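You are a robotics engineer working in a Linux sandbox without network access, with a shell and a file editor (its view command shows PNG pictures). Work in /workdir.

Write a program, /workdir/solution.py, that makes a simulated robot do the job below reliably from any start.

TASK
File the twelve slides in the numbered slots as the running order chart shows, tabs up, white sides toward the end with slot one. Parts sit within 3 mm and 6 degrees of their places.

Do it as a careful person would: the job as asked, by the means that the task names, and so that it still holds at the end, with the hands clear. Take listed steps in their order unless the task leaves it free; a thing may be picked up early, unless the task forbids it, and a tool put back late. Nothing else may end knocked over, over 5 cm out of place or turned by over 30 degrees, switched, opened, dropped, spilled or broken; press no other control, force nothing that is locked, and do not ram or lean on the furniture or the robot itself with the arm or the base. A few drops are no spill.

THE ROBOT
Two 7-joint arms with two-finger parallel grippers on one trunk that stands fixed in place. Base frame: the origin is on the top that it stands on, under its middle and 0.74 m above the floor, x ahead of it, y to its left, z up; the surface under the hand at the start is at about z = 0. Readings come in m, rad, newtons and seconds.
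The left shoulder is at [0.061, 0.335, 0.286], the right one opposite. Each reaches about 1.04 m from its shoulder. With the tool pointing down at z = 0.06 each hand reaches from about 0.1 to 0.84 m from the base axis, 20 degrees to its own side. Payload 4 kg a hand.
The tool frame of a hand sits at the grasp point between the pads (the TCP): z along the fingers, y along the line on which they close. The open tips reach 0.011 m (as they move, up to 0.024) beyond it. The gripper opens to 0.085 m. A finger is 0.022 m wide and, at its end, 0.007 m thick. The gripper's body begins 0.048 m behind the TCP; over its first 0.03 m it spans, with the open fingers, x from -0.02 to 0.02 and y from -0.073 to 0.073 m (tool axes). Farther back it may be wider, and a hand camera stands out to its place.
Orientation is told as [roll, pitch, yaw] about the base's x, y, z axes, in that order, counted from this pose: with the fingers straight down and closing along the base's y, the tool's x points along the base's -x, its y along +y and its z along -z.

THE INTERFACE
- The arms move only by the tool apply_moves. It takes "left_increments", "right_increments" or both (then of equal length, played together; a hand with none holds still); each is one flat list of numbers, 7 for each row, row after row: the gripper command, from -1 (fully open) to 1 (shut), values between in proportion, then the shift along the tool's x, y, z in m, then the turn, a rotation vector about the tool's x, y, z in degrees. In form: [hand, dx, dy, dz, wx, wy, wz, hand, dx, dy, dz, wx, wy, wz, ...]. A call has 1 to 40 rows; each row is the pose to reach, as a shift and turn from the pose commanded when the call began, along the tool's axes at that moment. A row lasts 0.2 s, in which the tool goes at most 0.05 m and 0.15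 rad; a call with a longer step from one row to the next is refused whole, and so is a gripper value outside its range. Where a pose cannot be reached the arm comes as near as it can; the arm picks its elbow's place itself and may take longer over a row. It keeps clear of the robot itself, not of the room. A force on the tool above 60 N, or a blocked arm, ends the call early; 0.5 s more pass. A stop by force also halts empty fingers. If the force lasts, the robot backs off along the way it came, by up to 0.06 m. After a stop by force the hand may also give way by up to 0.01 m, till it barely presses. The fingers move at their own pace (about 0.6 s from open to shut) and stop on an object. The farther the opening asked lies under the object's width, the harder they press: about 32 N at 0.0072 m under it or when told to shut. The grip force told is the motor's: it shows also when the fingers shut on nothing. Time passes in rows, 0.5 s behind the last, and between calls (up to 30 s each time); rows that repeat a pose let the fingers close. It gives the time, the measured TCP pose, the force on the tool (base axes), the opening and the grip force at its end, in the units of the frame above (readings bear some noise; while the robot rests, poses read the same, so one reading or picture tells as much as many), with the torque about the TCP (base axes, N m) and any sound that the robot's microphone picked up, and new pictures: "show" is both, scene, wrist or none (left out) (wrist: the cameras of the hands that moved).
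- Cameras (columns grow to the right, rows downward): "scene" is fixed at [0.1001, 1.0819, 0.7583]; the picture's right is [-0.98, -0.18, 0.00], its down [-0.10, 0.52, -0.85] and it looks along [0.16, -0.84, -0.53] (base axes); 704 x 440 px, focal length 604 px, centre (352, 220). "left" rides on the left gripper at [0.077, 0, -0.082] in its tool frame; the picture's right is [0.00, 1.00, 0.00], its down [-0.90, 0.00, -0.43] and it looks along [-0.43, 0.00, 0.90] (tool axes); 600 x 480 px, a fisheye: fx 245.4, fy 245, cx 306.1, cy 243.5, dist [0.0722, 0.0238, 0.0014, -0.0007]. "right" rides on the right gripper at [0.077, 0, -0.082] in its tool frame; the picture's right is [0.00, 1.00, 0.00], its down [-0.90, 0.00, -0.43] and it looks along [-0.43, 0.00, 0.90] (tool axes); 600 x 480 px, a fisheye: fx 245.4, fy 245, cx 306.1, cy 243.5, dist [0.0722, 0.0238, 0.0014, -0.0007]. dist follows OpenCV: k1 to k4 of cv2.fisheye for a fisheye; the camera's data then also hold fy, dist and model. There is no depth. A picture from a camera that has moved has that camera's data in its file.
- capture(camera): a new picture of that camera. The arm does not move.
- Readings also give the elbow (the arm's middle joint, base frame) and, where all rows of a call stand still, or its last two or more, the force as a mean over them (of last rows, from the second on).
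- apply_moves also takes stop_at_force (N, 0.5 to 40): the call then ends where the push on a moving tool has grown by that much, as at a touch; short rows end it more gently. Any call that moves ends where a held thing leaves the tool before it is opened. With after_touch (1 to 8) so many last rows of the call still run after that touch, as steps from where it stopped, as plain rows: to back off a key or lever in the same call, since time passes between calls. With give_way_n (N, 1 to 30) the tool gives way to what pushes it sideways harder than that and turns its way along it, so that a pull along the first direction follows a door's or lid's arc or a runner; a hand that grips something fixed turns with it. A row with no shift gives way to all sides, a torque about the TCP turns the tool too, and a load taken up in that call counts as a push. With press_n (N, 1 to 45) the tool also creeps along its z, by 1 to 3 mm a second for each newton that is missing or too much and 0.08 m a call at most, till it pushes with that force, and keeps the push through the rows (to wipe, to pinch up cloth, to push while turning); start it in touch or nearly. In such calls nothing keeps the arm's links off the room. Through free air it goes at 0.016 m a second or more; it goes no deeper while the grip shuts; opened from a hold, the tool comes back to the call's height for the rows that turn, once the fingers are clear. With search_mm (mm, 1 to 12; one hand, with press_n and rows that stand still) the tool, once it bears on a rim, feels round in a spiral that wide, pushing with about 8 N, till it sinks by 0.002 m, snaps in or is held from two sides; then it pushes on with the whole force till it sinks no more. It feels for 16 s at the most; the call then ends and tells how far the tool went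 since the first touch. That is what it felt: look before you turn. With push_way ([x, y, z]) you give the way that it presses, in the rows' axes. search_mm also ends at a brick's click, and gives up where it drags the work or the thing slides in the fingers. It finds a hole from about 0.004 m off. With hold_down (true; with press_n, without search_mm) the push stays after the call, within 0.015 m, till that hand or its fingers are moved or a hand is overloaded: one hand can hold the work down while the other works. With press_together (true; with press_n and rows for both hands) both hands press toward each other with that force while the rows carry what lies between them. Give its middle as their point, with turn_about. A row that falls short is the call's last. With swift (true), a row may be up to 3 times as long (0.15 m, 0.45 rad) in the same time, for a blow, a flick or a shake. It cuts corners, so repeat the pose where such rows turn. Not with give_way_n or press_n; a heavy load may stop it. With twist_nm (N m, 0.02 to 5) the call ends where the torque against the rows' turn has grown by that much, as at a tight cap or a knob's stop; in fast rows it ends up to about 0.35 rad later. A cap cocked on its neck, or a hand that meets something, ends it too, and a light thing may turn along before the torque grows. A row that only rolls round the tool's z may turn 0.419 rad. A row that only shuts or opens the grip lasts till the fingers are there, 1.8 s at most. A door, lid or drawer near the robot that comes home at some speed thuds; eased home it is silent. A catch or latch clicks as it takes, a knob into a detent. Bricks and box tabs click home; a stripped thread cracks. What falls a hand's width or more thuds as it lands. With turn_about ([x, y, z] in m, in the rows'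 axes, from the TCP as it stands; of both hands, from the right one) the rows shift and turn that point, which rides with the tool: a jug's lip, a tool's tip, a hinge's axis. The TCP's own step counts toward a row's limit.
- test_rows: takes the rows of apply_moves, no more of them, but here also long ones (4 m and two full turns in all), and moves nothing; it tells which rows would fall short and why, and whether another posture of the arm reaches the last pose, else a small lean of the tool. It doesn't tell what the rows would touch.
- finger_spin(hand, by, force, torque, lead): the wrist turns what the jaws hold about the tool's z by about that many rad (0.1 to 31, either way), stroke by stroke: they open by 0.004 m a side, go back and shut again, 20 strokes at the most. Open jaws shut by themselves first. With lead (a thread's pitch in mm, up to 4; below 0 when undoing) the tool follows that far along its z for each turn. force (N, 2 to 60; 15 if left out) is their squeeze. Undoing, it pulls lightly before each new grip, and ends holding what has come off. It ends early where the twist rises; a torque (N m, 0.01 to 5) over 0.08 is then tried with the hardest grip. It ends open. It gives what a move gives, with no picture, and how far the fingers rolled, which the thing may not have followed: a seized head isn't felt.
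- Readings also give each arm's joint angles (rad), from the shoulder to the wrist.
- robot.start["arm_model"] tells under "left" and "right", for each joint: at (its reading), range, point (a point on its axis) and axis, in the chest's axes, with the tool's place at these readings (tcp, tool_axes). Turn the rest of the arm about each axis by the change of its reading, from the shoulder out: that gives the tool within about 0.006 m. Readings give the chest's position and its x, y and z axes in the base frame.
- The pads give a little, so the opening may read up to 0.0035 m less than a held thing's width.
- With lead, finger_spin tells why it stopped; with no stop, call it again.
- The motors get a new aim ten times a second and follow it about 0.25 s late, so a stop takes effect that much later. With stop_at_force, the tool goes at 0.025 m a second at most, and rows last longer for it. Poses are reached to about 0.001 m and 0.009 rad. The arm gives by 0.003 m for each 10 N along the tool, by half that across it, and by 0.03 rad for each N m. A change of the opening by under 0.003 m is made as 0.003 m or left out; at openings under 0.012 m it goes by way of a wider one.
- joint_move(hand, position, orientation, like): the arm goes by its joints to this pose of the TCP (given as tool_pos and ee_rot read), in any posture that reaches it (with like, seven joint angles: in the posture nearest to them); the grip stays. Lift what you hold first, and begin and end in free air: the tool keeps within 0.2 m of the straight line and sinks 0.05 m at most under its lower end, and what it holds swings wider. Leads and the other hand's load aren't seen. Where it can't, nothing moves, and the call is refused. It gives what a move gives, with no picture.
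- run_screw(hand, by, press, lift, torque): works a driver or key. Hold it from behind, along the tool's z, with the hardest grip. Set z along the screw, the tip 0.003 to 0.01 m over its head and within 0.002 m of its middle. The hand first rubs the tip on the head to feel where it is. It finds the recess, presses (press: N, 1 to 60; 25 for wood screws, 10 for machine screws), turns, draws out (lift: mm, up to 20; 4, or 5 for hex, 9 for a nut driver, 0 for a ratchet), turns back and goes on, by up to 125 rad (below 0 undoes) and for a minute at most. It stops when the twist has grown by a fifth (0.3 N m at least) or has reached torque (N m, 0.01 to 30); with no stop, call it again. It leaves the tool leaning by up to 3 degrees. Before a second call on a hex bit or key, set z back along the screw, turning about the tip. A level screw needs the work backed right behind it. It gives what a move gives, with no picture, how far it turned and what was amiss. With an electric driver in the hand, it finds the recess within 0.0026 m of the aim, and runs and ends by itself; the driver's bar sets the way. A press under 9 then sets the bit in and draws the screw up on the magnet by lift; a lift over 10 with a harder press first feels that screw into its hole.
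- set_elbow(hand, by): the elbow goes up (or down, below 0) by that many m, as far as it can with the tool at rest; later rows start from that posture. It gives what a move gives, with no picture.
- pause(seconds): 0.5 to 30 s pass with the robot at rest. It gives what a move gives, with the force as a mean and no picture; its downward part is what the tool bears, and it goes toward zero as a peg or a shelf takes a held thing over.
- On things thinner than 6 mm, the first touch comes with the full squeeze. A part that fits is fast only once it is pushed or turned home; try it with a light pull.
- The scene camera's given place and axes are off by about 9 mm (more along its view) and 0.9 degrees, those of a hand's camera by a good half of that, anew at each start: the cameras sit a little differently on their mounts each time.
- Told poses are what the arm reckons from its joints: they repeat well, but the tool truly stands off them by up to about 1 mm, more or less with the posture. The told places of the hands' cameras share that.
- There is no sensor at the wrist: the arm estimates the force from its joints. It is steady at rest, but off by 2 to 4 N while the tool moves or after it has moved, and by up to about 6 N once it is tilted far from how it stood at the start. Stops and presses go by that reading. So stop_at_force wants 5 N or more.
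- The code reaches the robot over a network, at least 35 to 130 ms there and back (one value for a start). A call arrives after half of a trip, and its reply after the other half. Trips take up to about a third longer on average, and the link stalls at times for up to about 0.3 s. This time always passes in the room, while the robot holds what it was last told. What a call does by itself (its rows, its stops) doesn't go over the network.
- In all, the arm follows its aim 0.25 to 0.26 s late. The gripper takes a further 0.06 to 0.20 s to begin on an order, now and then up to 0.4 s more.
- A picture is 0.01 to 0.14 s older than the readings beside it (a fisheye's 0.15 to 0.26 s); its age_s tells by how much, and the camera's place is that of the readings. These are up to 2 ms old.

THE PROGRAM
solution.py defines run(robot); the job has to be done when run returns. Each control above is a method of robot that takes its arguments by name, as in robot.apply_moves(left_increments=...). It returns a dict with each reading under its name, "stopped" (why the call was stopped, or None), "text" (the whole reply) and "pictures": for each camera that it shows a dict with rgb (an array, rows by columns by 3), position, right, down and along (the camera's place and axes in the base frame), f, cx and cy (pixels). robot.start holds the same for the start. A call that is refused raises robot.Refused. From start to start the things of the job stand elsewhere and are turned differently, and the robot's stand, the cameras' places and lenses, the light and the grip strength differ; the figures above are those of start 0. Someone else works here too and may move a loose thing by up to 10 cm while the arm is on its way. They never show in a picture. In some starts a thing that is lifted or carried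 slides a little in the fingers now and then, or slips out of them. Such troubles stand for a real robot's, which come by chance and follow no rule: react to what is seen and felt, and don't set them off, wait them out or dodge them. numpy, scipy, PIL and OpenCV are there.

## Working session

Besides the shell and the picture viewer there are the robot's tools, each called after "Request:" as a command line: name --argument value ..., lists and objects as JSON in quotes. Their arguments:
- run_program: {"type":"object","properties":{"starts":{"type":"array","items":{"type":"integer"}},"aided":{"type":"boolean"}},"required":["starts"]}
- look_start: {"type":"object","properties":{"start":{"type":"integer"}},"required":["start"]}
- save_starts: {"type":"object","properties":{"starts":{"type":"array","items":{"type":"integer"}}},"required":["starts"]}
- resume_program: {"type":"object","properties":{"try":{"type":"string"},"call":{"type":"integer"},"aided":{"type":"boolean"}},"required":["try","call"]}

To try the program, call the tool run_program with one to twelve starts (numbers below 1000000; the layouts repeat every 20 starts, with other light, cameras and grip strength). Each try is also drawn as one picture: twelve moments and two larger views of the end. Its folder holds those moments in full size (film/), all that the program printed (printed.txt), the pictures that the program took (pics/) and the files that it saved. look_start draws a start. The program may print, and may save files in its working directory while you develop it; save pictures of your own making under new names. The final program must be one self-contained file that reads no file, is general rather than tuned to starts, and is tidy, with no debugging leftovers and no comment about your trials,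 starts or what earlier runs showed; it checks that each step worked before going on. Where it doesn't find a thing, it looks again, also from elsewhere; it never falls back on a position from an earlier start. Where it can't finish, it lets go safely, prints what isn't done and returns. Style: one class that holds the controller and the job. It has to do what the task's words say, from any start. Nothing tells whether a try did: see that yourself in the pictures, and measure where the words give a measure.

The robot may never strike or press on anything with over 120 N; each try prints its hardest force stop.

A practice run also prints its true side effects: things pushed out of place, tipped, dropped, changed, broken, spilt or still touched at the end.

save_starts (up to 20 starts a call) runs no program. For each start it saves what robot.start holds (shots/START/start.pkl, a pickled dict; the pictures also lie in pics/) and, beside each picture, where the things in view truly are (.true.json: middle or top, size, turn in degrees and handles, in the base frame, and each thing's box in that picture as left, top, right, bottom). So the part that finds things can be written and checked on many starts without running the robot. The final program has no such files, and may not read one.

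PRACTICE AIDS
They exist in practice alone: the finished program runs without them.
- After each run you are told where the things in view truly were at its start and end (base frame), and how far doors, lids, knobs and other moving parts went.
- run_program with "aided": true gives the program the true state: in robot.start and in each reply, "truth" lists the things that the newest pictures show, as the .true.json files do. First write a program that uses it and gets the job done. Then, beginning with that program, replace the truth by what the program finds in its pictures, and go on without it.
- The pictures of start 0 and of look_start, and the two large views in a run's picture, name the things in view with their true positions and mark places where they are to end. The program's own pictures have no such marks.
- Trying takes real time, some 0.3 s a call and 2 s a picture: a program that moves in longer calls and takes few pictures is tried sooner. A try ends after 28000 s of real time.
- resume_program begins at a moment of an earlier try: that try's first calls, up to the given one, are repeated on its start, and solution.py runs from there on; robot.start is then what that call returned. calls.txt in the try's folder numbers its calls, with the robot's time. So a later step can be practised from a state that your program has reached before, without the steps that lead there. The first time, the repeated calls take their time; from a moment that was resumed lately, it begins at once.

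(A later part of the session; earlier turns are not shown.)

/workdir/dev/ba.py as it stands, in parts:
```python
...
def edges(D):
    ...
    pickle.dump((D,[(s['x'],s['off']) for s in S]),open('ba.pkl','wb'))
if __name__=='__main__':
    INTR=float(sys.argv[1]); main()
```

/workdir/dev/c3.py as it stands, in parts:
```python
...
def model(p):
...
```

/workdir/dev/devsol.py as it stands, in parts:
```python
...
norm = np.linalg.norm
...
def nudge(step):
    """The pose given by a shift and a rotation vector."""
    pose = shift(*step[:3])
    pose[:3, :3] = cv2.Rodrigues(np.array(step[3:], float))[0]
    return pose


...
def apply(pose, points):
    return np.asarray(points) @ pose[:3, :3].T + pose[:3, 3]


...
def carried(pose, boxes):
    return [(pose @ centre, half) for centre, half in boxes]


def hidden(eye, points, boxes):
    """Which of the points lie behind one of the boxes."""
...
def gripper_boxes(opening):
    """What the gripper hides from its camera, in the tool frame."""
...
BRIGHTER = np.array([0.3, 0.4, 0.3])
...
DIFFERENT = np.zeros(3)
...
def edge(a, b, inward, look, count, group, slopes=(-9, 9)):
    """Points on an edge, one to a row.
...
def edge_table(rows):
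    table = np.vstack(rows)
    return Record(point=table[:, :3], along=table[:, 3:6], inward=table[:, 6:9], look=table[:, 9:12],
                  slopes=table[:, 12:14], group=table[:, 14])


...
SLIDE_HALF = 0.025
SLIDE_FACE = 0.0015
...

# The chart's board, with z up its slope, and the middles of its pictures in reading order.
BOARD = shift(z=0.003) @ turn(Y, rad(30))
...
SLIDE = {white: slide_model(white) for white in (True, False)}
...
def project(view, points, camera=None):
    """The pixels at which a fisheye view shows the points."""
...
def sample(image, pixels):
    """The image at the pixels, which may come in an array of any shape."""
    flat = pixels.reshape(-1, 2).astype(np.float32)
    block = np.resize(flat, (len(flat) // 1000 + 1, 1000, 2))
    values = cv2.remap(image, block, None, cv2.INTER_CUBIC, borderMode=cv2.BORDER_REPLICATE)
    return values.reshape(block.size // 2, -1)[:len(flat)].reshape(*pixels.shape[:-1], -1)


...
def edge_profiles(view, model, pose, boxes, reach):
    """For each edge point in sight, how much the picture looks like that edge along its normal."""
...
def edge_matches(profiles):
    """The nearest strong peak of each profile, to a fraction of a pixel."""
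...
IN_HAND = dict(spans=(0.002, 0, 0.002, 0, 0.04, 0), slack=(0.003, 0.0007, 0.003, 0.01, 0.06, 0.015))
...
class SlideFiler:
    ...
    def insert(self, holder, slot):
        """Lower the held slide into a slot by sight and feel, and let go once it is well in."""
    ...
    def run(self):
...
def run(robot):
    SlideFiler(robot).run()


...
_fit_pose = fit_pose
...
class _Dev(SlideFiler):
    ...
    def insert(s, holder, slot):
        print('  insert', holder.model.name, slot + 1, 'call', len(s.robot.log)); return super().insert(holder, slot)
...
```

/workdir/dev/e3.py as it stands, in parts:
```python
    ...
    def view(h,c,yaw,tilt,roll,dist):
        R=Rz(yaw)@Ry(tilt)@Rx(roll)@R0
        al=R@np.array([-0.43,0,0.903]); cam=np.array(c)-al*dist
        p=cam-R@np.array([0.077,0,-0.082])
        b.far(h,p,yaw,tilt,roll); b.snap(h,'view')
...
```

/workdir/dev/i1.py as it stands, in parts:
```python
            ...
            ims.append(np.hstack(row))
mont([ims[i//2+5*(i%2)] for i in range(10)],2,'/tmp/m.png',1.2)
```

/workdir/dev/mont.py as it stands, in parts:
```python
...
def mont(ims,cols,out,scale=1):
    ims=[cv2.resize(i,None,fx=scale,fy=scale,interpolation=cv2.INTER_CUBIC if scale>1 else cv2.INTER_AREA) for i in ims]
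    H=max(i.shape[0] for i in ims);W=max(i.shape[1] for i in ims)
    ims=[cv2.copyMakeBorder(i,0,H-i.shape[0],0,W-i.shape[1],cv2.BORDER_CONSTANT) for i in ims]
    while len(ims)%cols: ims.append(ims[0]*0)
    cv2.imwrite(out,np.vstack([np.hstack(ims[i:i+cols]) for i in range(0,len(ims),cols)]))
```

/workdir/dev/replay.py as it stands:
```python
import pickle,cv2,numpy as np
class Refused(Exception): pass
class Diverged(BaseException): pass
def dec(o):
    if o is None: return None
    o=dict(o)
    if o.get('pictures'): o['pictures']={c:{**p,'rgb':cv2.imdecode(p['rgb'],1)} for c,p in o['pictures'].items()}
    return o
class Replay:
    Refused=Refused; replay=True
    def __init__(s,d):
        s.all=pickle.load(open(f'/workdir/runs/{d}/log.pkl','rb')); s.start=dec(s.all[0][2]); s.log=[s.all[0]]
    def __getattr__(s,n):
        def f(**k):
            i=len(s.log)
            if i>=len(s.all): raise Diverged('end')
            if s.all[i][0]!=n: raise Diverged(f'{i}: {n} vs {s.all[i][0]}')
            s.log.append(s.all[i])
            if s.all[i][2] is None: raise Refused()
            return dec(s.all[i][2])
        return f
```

```bash
cd /workdir/dev; cat > rp.py <<'E'
# replay a run with its own program; cache views with their fits
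import sys,os,pickle,io,contextlib,importlib.util,numpy as np,cv2
from replay import *
def load(d):
    c=f'/tmp/rp_{d}.pkl'
    if os.path.exists(c): return pickle.load(open(c,'rb'))
    sp=importlib.util.spec_from_file_location('m',f'/workdir/runs/{d}/solution.py'); S=importlib.util.module_from_spec(sp); sys.dont_write_bytecode=True; sp.loader.exec_module(S)
    r=Replay(d); f0=S.fit_pose
    def fp(view,model,pose,boxes,**k):
        f=f0(view,model,pose,boxes,**k); view.calls=getattr(view,'calls',[])+[dict(name=model.name,white=model is S.SLIDE[True],pose0=pose,boxes=boxes(f.pose),fit=f,k=k)]; return f
    S.fit_pose=fp
    with contextlib.redirect_stdout(io.StringIO()):
        j=S._Dev(r)
        try: j.run()
        except (Diverged,Exception) as e: print(repr(e),file=sys.stderr)
    V={}
    for v in j.views:
        v.fits=None; e=r.all[v.no][2]; v.truth=e.get('truth'); v.png=e['pictures'][v.hand]['rgb']; v.image=None; V[v.no]=v
    pickle.dump(V,open(c,'wb')); return V
def prep(v):
    v.rgb=cv2.imdecode(v.png,1); v.image=cv2.GaussianBlur(np.asarray(v.rgb,np.float32),(0,0),0.6); return v
E
cat > show.py <<'E'
import sys,numpy as np,cv2
from rp import *; from mont import mont
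import devsol as S
def draw(v,calls,K=3,crop=(130,70,480,400)):
    im=cv2.resize(v.rgb[crop[1]:crop[3],crop[0]:crop[2],::-1],None,fx=K,fy=K,interpolation=cv2.INTER_CUBIC)
    for c in calls:
        M=dict(file=S.FILE,rack=S.RACK,chart=S.CHART,slide=S.SLIDE[c['white']])[c['name']]; f=c['fit']
        p=S.edge_profiles(v,M,f.pose,c['boxes'],2)
        if p is None: continue
        m=S.edge_matches(p); g=m.found.copy(); g[g]=abs(m.offset)<0.8
        for q,ok in zip(p.pixels,g): cv2.circle(im,tuple(((q-crop[:2]+.5)*K-.5).round().astype(int)),2 if K>2 else 1,(0,255,0) if ok else (0,0,255),-1)
    cv2.putText(im,str(v.no),(5,20),0,0.7,(0,255,255),2); return im
if __name__=='__main__':
    V=load(sys.argv[1]); ims=[]; full=sys.argv[2]=='full'
    for n in map(int,sys.argv[2+full:]):
        v=prep(V[n]); calls=list({c['name']:c for c in getattr(v,'calls',[])}.values())
        ims.append(draw(v,calls,1,(0,0,600,480)) if full else draw(v,calls))
    mont(ims,3,'/tmp/m.png',1 if full else 0.6)
E
python3 show.py 009_start3 60 63 87 335 361 382; python3 - <<'E'
import sys; sys.path.insert(0,'/workdir/dev')
from rp import *
V=load('009_start3'); print(V[63].truth)
E
```

```text
[{'name': 'slide file', 'centre': [0.406, -0.073, 0.019], 'size': [0.16, 0.082, 0.038], 'yaw': -89.0, 'tilt': 0, 'foot_top_z': [0.0, 0.038]}, {'name': 'lightning slide', 'centre': [0.416, -0.006, 0.071], 'size': [0.05, 0.003, 0.05], 'yaw': -179.0, 'tilt': 1, 'foot_top_z': [0.046, 0.096]}, {'name': 'rainbow slide', 'centre': [0.364, 0.119, 0.031], 'size': [0.05, 0.003, 0.05], 'yaw': -108.0, 'tilt': 0, 'foot_top_z': [0.006, 0.056]}, {'name': 'sunset slide', 'centre': [0.34, -0.353, 0.055], 'size': [0.05, 0.003, 0.05], 'yaw': -71.0, 'tilt': 0, 'foot_top_z': [0.03, 0.08]}, {'name': 'moon slide', 'centre': [0.451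, 0.177, 0.055], 'size': [0.05, 0.003, 0.05], 'yaw': -108.0, 'tilt': 0, 'foot_top_z': [0.03, 0.08]}, {'name': 'lighthouse slide', 'centre': [0.416, 0.275, 0.031], 'size': [0.05, 0.003, 0.05], 'yaw': -108.0, 'tilt': 0, 'foot_top_z': [0.006, 0.056]}, {'name': 'mountain slide', 'centre': [0.314, -0.275, 0.055], 'size': [0.05, 0.003, 0.05], 'yaw': -71.0, 'tilt': 0, 'foot_top_z': [0.03, 0.08]}, {'name': 'oak slide', 'centre': [0.425, 0.099, 0.055], 'size': [0.05, 0.003, 0.05], 'yaw': -108.0, 'tilt': 0, 'foot_top_z': [0.03, 0.08]}, {'name': 'sailboat slide', 'centre': [0.367, -0.43, 0.055], 'size': [0.05, 0.003, 0.05], 'yaw': -71.0, 'tilt': 0, 'foot_top_z': [0.03, 0.08]}, {'name': 'dunes slide', 'centre': [0.39, 0.197, 0.031], 'size': [0.05, 0.003, 0.05], 'yaw': -108.0, 'tilt': 0, 'foot_top_z': [0.006, 0.056]}, {'name': 'barn slide', 'centre': [0.254, -0.295, 0.031], 'size': [0.05, 0.003, 0.05], 'yaw': -71.0, 'tilt': 0, 'foot_top_z': [0.006, 0.056]}, {'name': 'bridge slide', 'centre': [0.477, 0.255, 0.055], 'size': [0.05, 0.003, 0.05], 'yaw': -108.0, 'tilt': 0, 'foot_top_z': [0.03, 0.08]}, {'name': 'sunflower slide', 'centre': [0.306, -0.451, 0.031], 'size': [0.05, 0.003, 0.05], 'yaw': -71.0, 'tilt': 0, 'foot_top_z': [0.006, 0.056]}, {'name': 'viewing rack', 'centre': [0.42, 0.187, 0.02], 'size': [0.24, 0.1, 0.04], 'yaw': -108.0, 'tilt': 0, 'foot_top_z': [0.0, 0.04]}, {'name': 'running order chart', 'centre': [0.661, -0.089, 0.133], 'size': [0.42, 0.193, 0.265], 'yaw': -97.0, 'tilt': 0, 'foot_top_z': [0.0, 0.265]}, {'name': 'viewing rack', 'centre': [0.31, -0.363, 0.02], 'size': [0.24, 0.1, 0.04], 'yaw': -71.0, 'tilt': 0, 'foot_top_z': [0.0, 0.04]}]RuntimeError('slide 11 would not go into its slot')
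```

View /tmp/m.png

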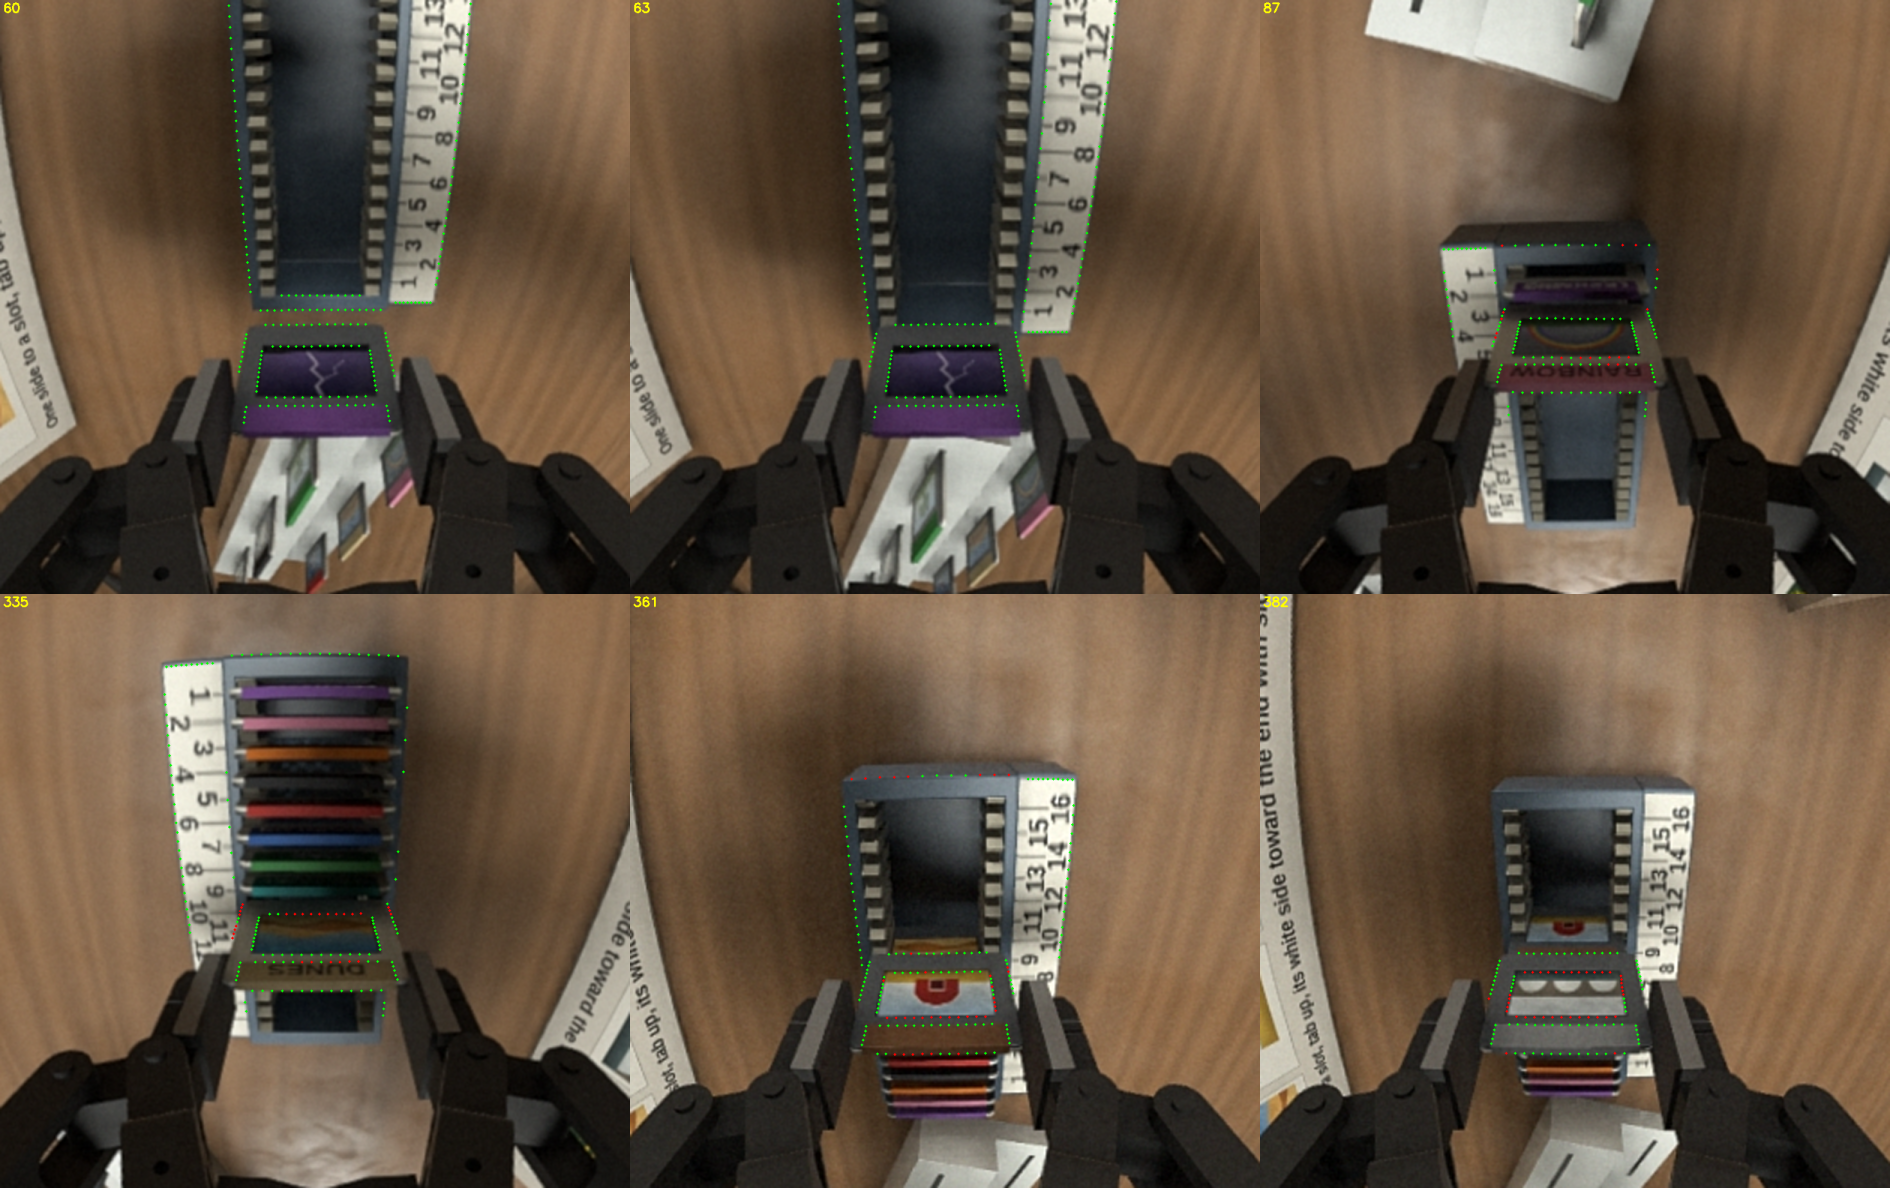

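```bash
cd /workdir/dev; cat > r1.py <<'E'
import sys,numpy as np,cv2
from rp import *; from mont import mont
from devsol import *
V=load(sys.argv[1]); ims=[]; res=0.000125
ys=np.arange(0.03,-0.03,-res);zs=np.arange(0.032,-0.03,-res)
for n in map(int,sys.argv[2:]):
    v=prep(V[n]); c=[c for c in v.calls if c['name']=='slide'][-1]; v.image=v.rgb.astype(np.float32)
    x=-SLIDE_FACE if c['white'] else SLIDE_FACE
    P=np.stack([np.full((len(zs),len(ys)),x),*np.meshgrid(ys,zs)],-1)
    im=sample(v.image,project(v,apply(c['fit'].pose,P))); im=(255*(im.clip(0,255)/255)**0.6).astype(np.uint8)[...,::-1].copy()
    for p in SLIDE[c['white']].edges.point: cv2.circle(im,(int((0.03-p[1])/res),int((0.032-p[2])/res)),1,(0,0,255),-1)
    cv2.putText(im,str(n),(5,20),0,0.7,(0,255,255),2); ims.append(im)
mont(ims,4,'/tmp/m.png')
E
grep -A2 SLIDE ../runs/009_start3/printed.txt | grep -v rack | cut -c1-90; python3 r1.py 009_start3 $(grep -A2 SLIDE ../runs/009_start3/printed.txt | grep 'slide sup' | sed 's/.*#\([0-9]*\).*/\1/')
```

```text
SLIDE 1 call 49 right dark lean -10 t 84
   fit #57 slide sup 0.65 sh 0.77 n 81 d [-0.3 -0.1 -1.1] [0.  0.5 0. ]
--
SLIDE 2 call 73 right white lean 0 t 114
   fit #81 slide sup 0.88 sh 0.91 n 115 d [-0.   1.1  0.9] [-0.2 -0.  -0.6]
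--
SLIDE 3 call 119 right dark lean 0 t 172
   fit #127 slide sup 0.58 sh 0.80 n 102 d [-1.3  0.2 -1.7] [0.  0.7 0.2]
--
SLIDE 4 call 143 right white lean 0 t 202
   fit #151 slide sup 0.85 sh 0.96 n 114 d [-0.3  0.9  0.4] [-0.2 -0.4 -0.2]
--
SLIDE 5 call 180 left dark lean 0 t 257
   fit #188 slide sup 0.69 sh 0.78 n 114 d [-0.5 -1.3 -0.5] [0.5 0.  0.5]
--
SLIDE 6 call 228 left dark lean 0 t 310
   fit #236 slide sup 0.58 sh 0.81 n 115 d [-1.6 -0.8 -0.9] [ 0.3 -0.3 -0.5]
--
SLIDE 7 call 252 left dark lean 0 t 340
   fit #260 slide sup 0.70 sh 0.86 n 115 d [-1.4 -0.3 -1.4] [-0.1 -0.1 -0.1]
--
SLIDE 8 call 278 right dark lean 0 t 379
   fit #286 slide sup 0.73 sh 0.87 n 98 d [-1.4  0.4 -1.8] [0.1 0.5 0.2]
--
SLIDE 9 call 313 right white lean 0 t 419
   fit #321 slide sup 0.62 sh 0.81 n 110 d [-0.4  0.5  1.1] [-0.3 -0.2 -0.2]
--
SLIDE 10 call 346 left dark lean 0 t 465
   fit #355 slide sup 0.65 sh 0.87 n 115 d [-1.  -1.  -0.8] [0.1 0.3 0.2]
--
SLIDE 11 call 371 left dark lean 0 t 501
   fit #379 slide sup 0.54 sh 0.63 n 110 d [-1.3 -0.3 -0.2] [-0.   0.2  0. ]
```

View /tmp/m.png

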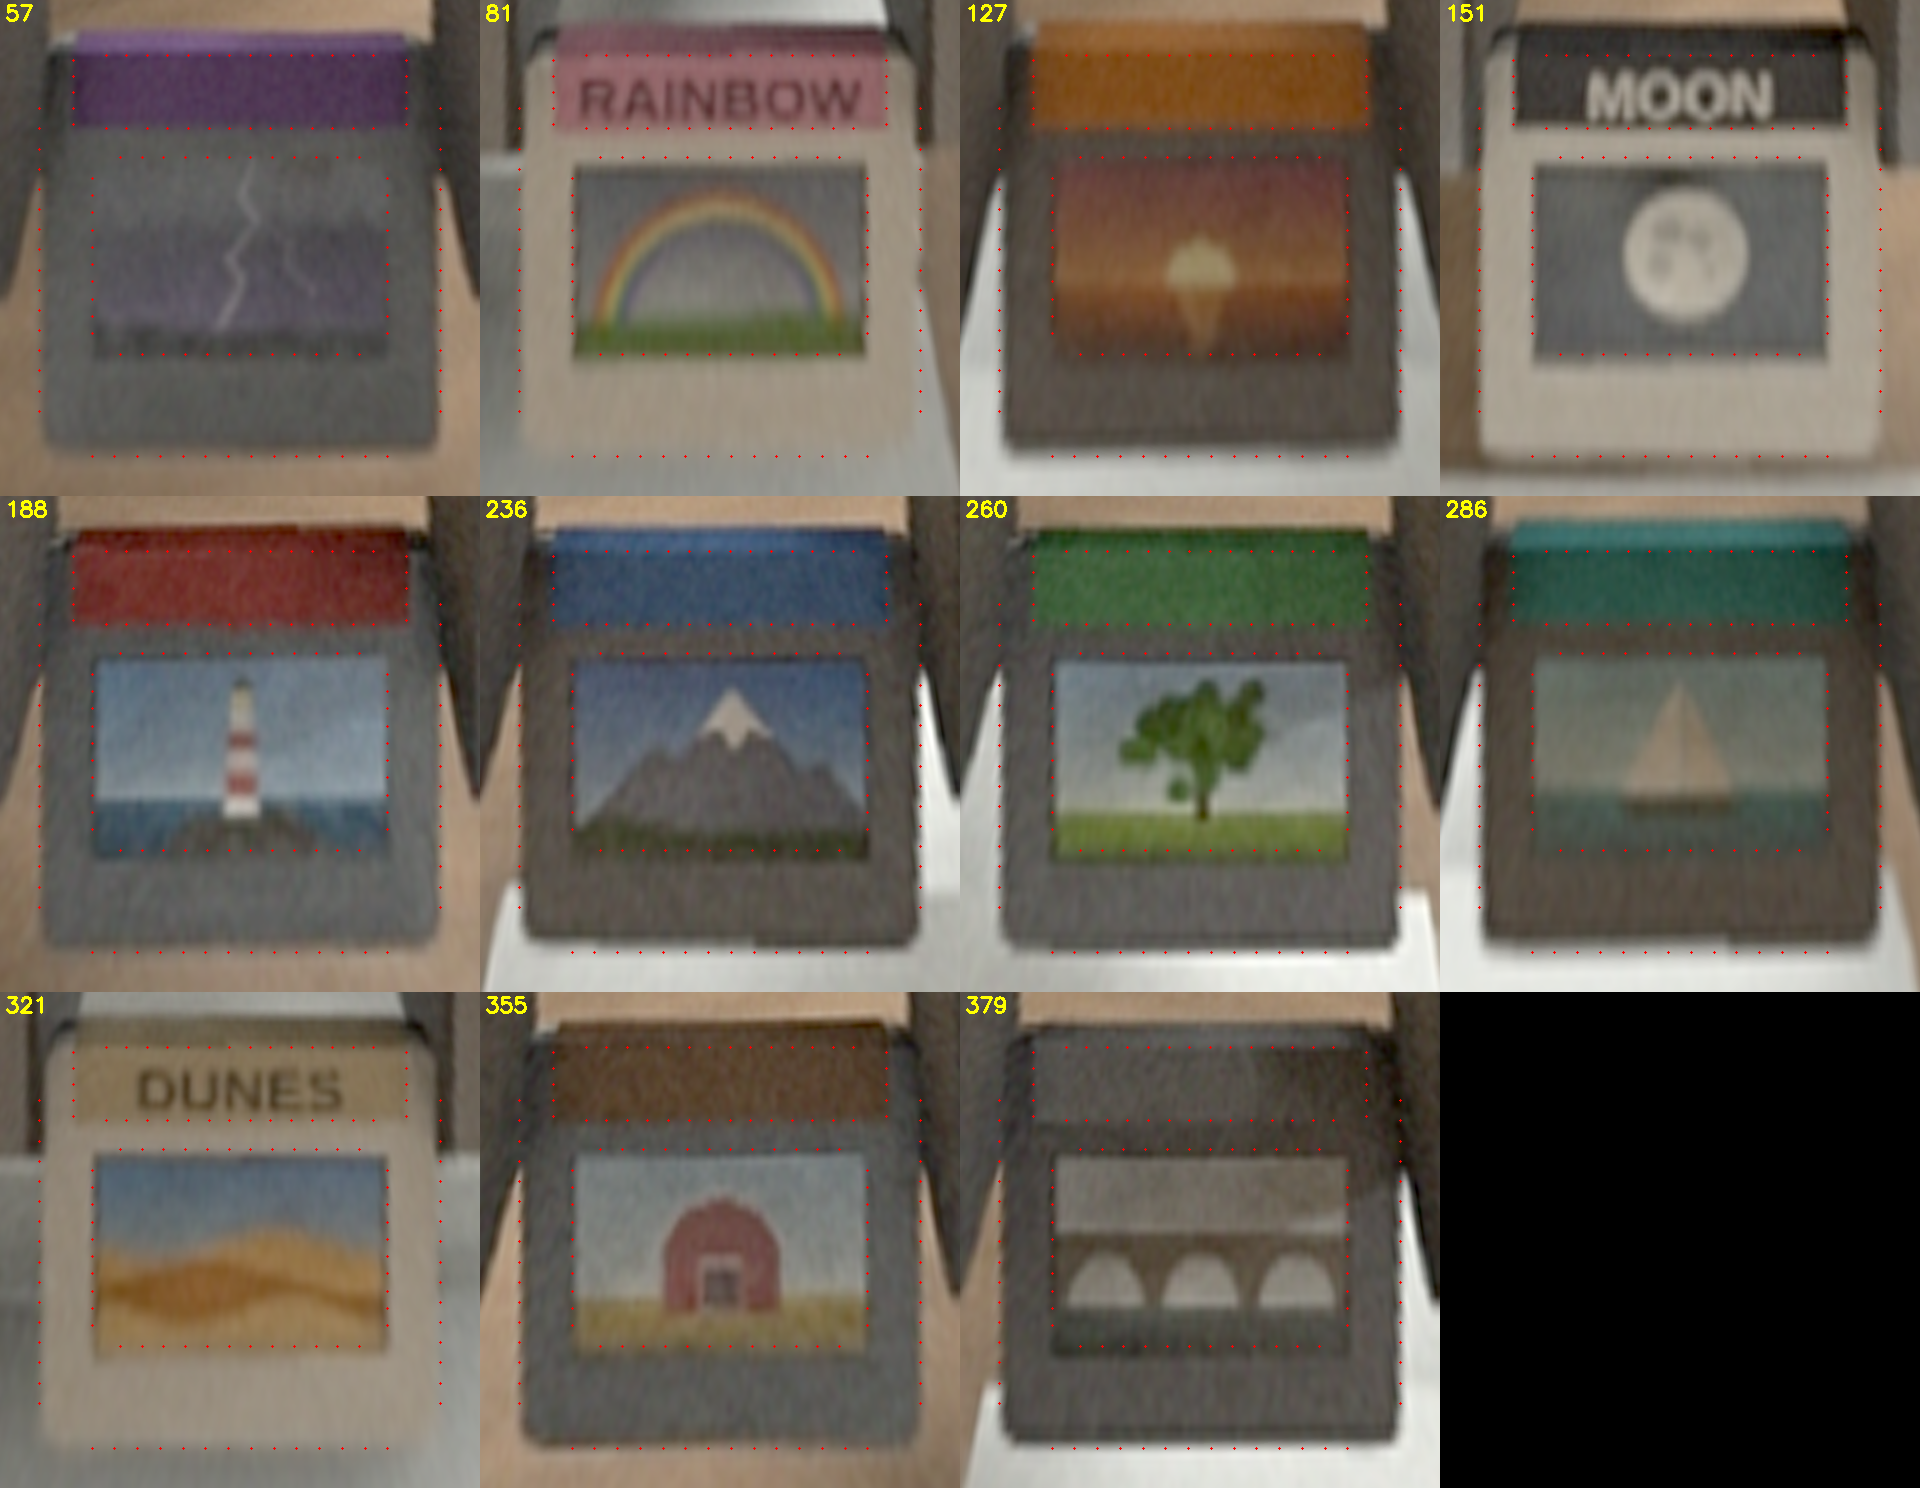

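```bash
cd /workdir/dev; cat > ba2.py <<'E'
import sys,numpy as np,cv2
from rp import *
import devsol as S
from devsol import *
from scipy.optimize import least_squares
names='top tab_foot tab_side win_top win_bot win_side side foot'.split()
def model(p,white):
    top,tab_foot,tab_side,wt,wb,ws,side,foot=p
    x = -SLIDE_FACE if white else SLIDE_FACE
    ink = -BRIGHTER if white else DIFFERENT
    rows = [edge([-x, -0.019, top], [-x, 0.019, top], x * X / SLIDE_FACE, DIFFERENT, 14, 0),
            edge([x, -0.019, tab_foot], [x, 0.019, tab_foot], Z, ink, 14, 1),
            edge([x, -0.021, foot], [x, 0.021, foot], Z, DIFFERENT, 14, 7),
            edge([x, -0.017, wt], [x, 0.017, wt], -Z, ink, 12, 3),edge([x, -0.017, wb], [x, 0.017, wb], Z, ink, 12, 4)]
    for s in (-1, 1):
        rows += [edge([x, s * side, -0.022], [x, s * side, 0.021], -s * Y, DIFFERENT, 16, 6),
                 edge([x, s * tab_side, 0.0159], [x, s * tab_side, SLIDE_HALF], -s * Y, ink, 5, 2),
                 edge([x, s * ws, -0.011], [x, s * ws, 0.011], -s * Y, ink, 10, 5)]
    return Record(name="slide", edges=edge_table(rows))
for white in (True,False):
    data=[]
    for d in sys.argv[1:]:
        V=load(d); txt=open(f'/workdir/runs/{d}/printed.txt').read().split('SLIDE ')[1:]
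        for blk in txt:
            l=[x for x in blk.split('\n') if ' slide sup' in x]
            if not l: continue
            v=prep(V[int(l[0].split('#')[1].split()[0])]); c=v.calls[0]
            if c['white']==white and c['fit'].share>0.55: data.append((v,c))
    p=np.array([.025,.0159,.0208,.0117,-.013,.0184,.025,-.025])
    poses=[c['pose0'] for v,c in data]
    for it in range(3):
        M=model(p,white); obs=[]
        for k,(v,c) in enumerate(data):
            f=S._fit_pose(v,M,poses[k],lambda q:c['boxes'],**IN_HAND)
            obs.append((v,f.matches,[np.argmin(norm(M.edges.point-q,axis=1)) for q in f.matches.points]))
        sig=np.array([.0004,.0007,.0004,.004,.012,.006])
        def res(x,det=False):
            P=model(x[:8],white).edges.point; out=[]
            for k,(v,m,idx) in enumerate(obs):
                e=x[8+6*k:14+6*k]
                out.append(((project(v,apply(data[k][1]['pose0']@nudge(e),P[idx]))-m.pixels)*m.normals).sum(1))
                if not det: out.append(np.repeat(e/sig*0.1,25))
            return np.concatenate(out)
        r=least_squares(res,np.r_[p,np.zeros(6*len(obs))],loss='cauchy',f_scale=0.4,x_scale=0.001)
        p=r.x[:8]; poses=[c['pose0']@nudge(e) for (v,c),e in zip(data,r.x[8:].reshape(-1,6))]
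    print('white' if white else 'dark',len(obs),dict(zip(names,(p*1000).round(2).tolist())))
    rr=res(r.x,True); g=np.concatenate([M.edges.group[idx] for _,_,idx in obs])
    print('  rms by edge',{n:round(float(np.median(abs(rr[g==i]))),2) for i,n in enumerate(names)})
    E=r.x[8:].reshape(-1,6); print('  pose mean',(E[:,:3].mean(0)*1000).round(2),np.degrees(E[:,3:].mean(0)).round(2),'sd',(E[:,:3].std(0)*1000).round(2),np.degrees(E[:,3:].std(0)).round(2))
E
python3 ba2.py 009_start3
```

```text
white 3 {'top': 25.61, 'tab_foot': 16.54, 'tab_side': 20.84, 'win_top': 12.11, 'win_bot': -12.83, 'win_side': 18.55, 'side': 24.86, 'foot': -24.19}
  rms by edge {'top': 0.11, 'tab_foot': 0.43, 'tab_side': 0.11, 'win_top': 0.12, 'win_bot': 0.15, 'win_side': 0.12, 'side': 0.15, 'foot': 0.08}
  pose mean [ 0.    0.85 -0.  ] [-0.08 -0.11 -0.12] sd [0.2  0.27 0.13] [0.07 0.14 0.1 ]
dark 8 {'top': 25.46, 'tab_foot': 16.01, 'tab_side': 20.79, 'win_top': 11.61, 'win_bot': -12.86, 'win_side': 17.79, 'side': 24.67, 'foot': -23.97}
  rms by edge {'top': 0.05, 'tab_foot': 0.19, 'tab_side': 0.19, 'win_top': 0.08, 'win_bot': 0.25, 'win_side': 0.12, 'side': 0.08, 'foot': 0.09}
  pose mean [-0.02 -0.47 -0.  ] [ 0.07  0.   -0.02] sd [0.29 0.58 0.31] [0.13 0.2  0.1 ]
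```

```bash
cd /workdir/dev; cat > g1.py <<'E'
import sys,numpy as np,cv2
from rp import *; from mont import mont
from devsol import *
V=load('009_start3'); ims=[]
log=Replay('009_start3').all
def rays(v):
    u=np.stack(np.meshgrid(np.arange(600.),np.arange(480.)),-1).reshape(-1,1,2)
    K=np.array([[v.focal[0],0,v.centre[0]],[0,v.focal[1],v.centre[1]],[0,0,1]])
    p=cv2.fisheye.undistortPoints(u,K,v.distortion).reshape(-1,2); p=np.c_[p,np.ones(len(p))]; return p/norm(p,axis=1,keepdims=True)
for n in (87,74,361,372,13,71):
    v=prep(V[n]); k=n
    while not (log[k][2] and v.hand+'_finger_gap' in log[k][2]): k-=1
    gap=log[k][2][v.hand+'_finger_gap']
    m=hidden(v.camera[:3,3],apply(v.camera,rays(v)*0.5),carried(v.tool,gripper_boxes(gap))).reshape(480,600).astype(np.uint8)
    im=(255*(v.rgb[...,::-1]/255)**0.6).astype(np.uint8); im=cv2.resize(im,None,fx=1.5,fy=1.5)
    cs,_=cv2.findContours(m,cv2.RETR_LIST,cv2.CHAIN_APPROX_NONE); cv2.drawContours(im,[(c*1.5).astype(int) for c in cs],-1,(0,0,255),1); ims.append(im[330:])
mont(ims,2,'/tmp/m.png')
E
python3 g1.py
```

```text
(no output)
```

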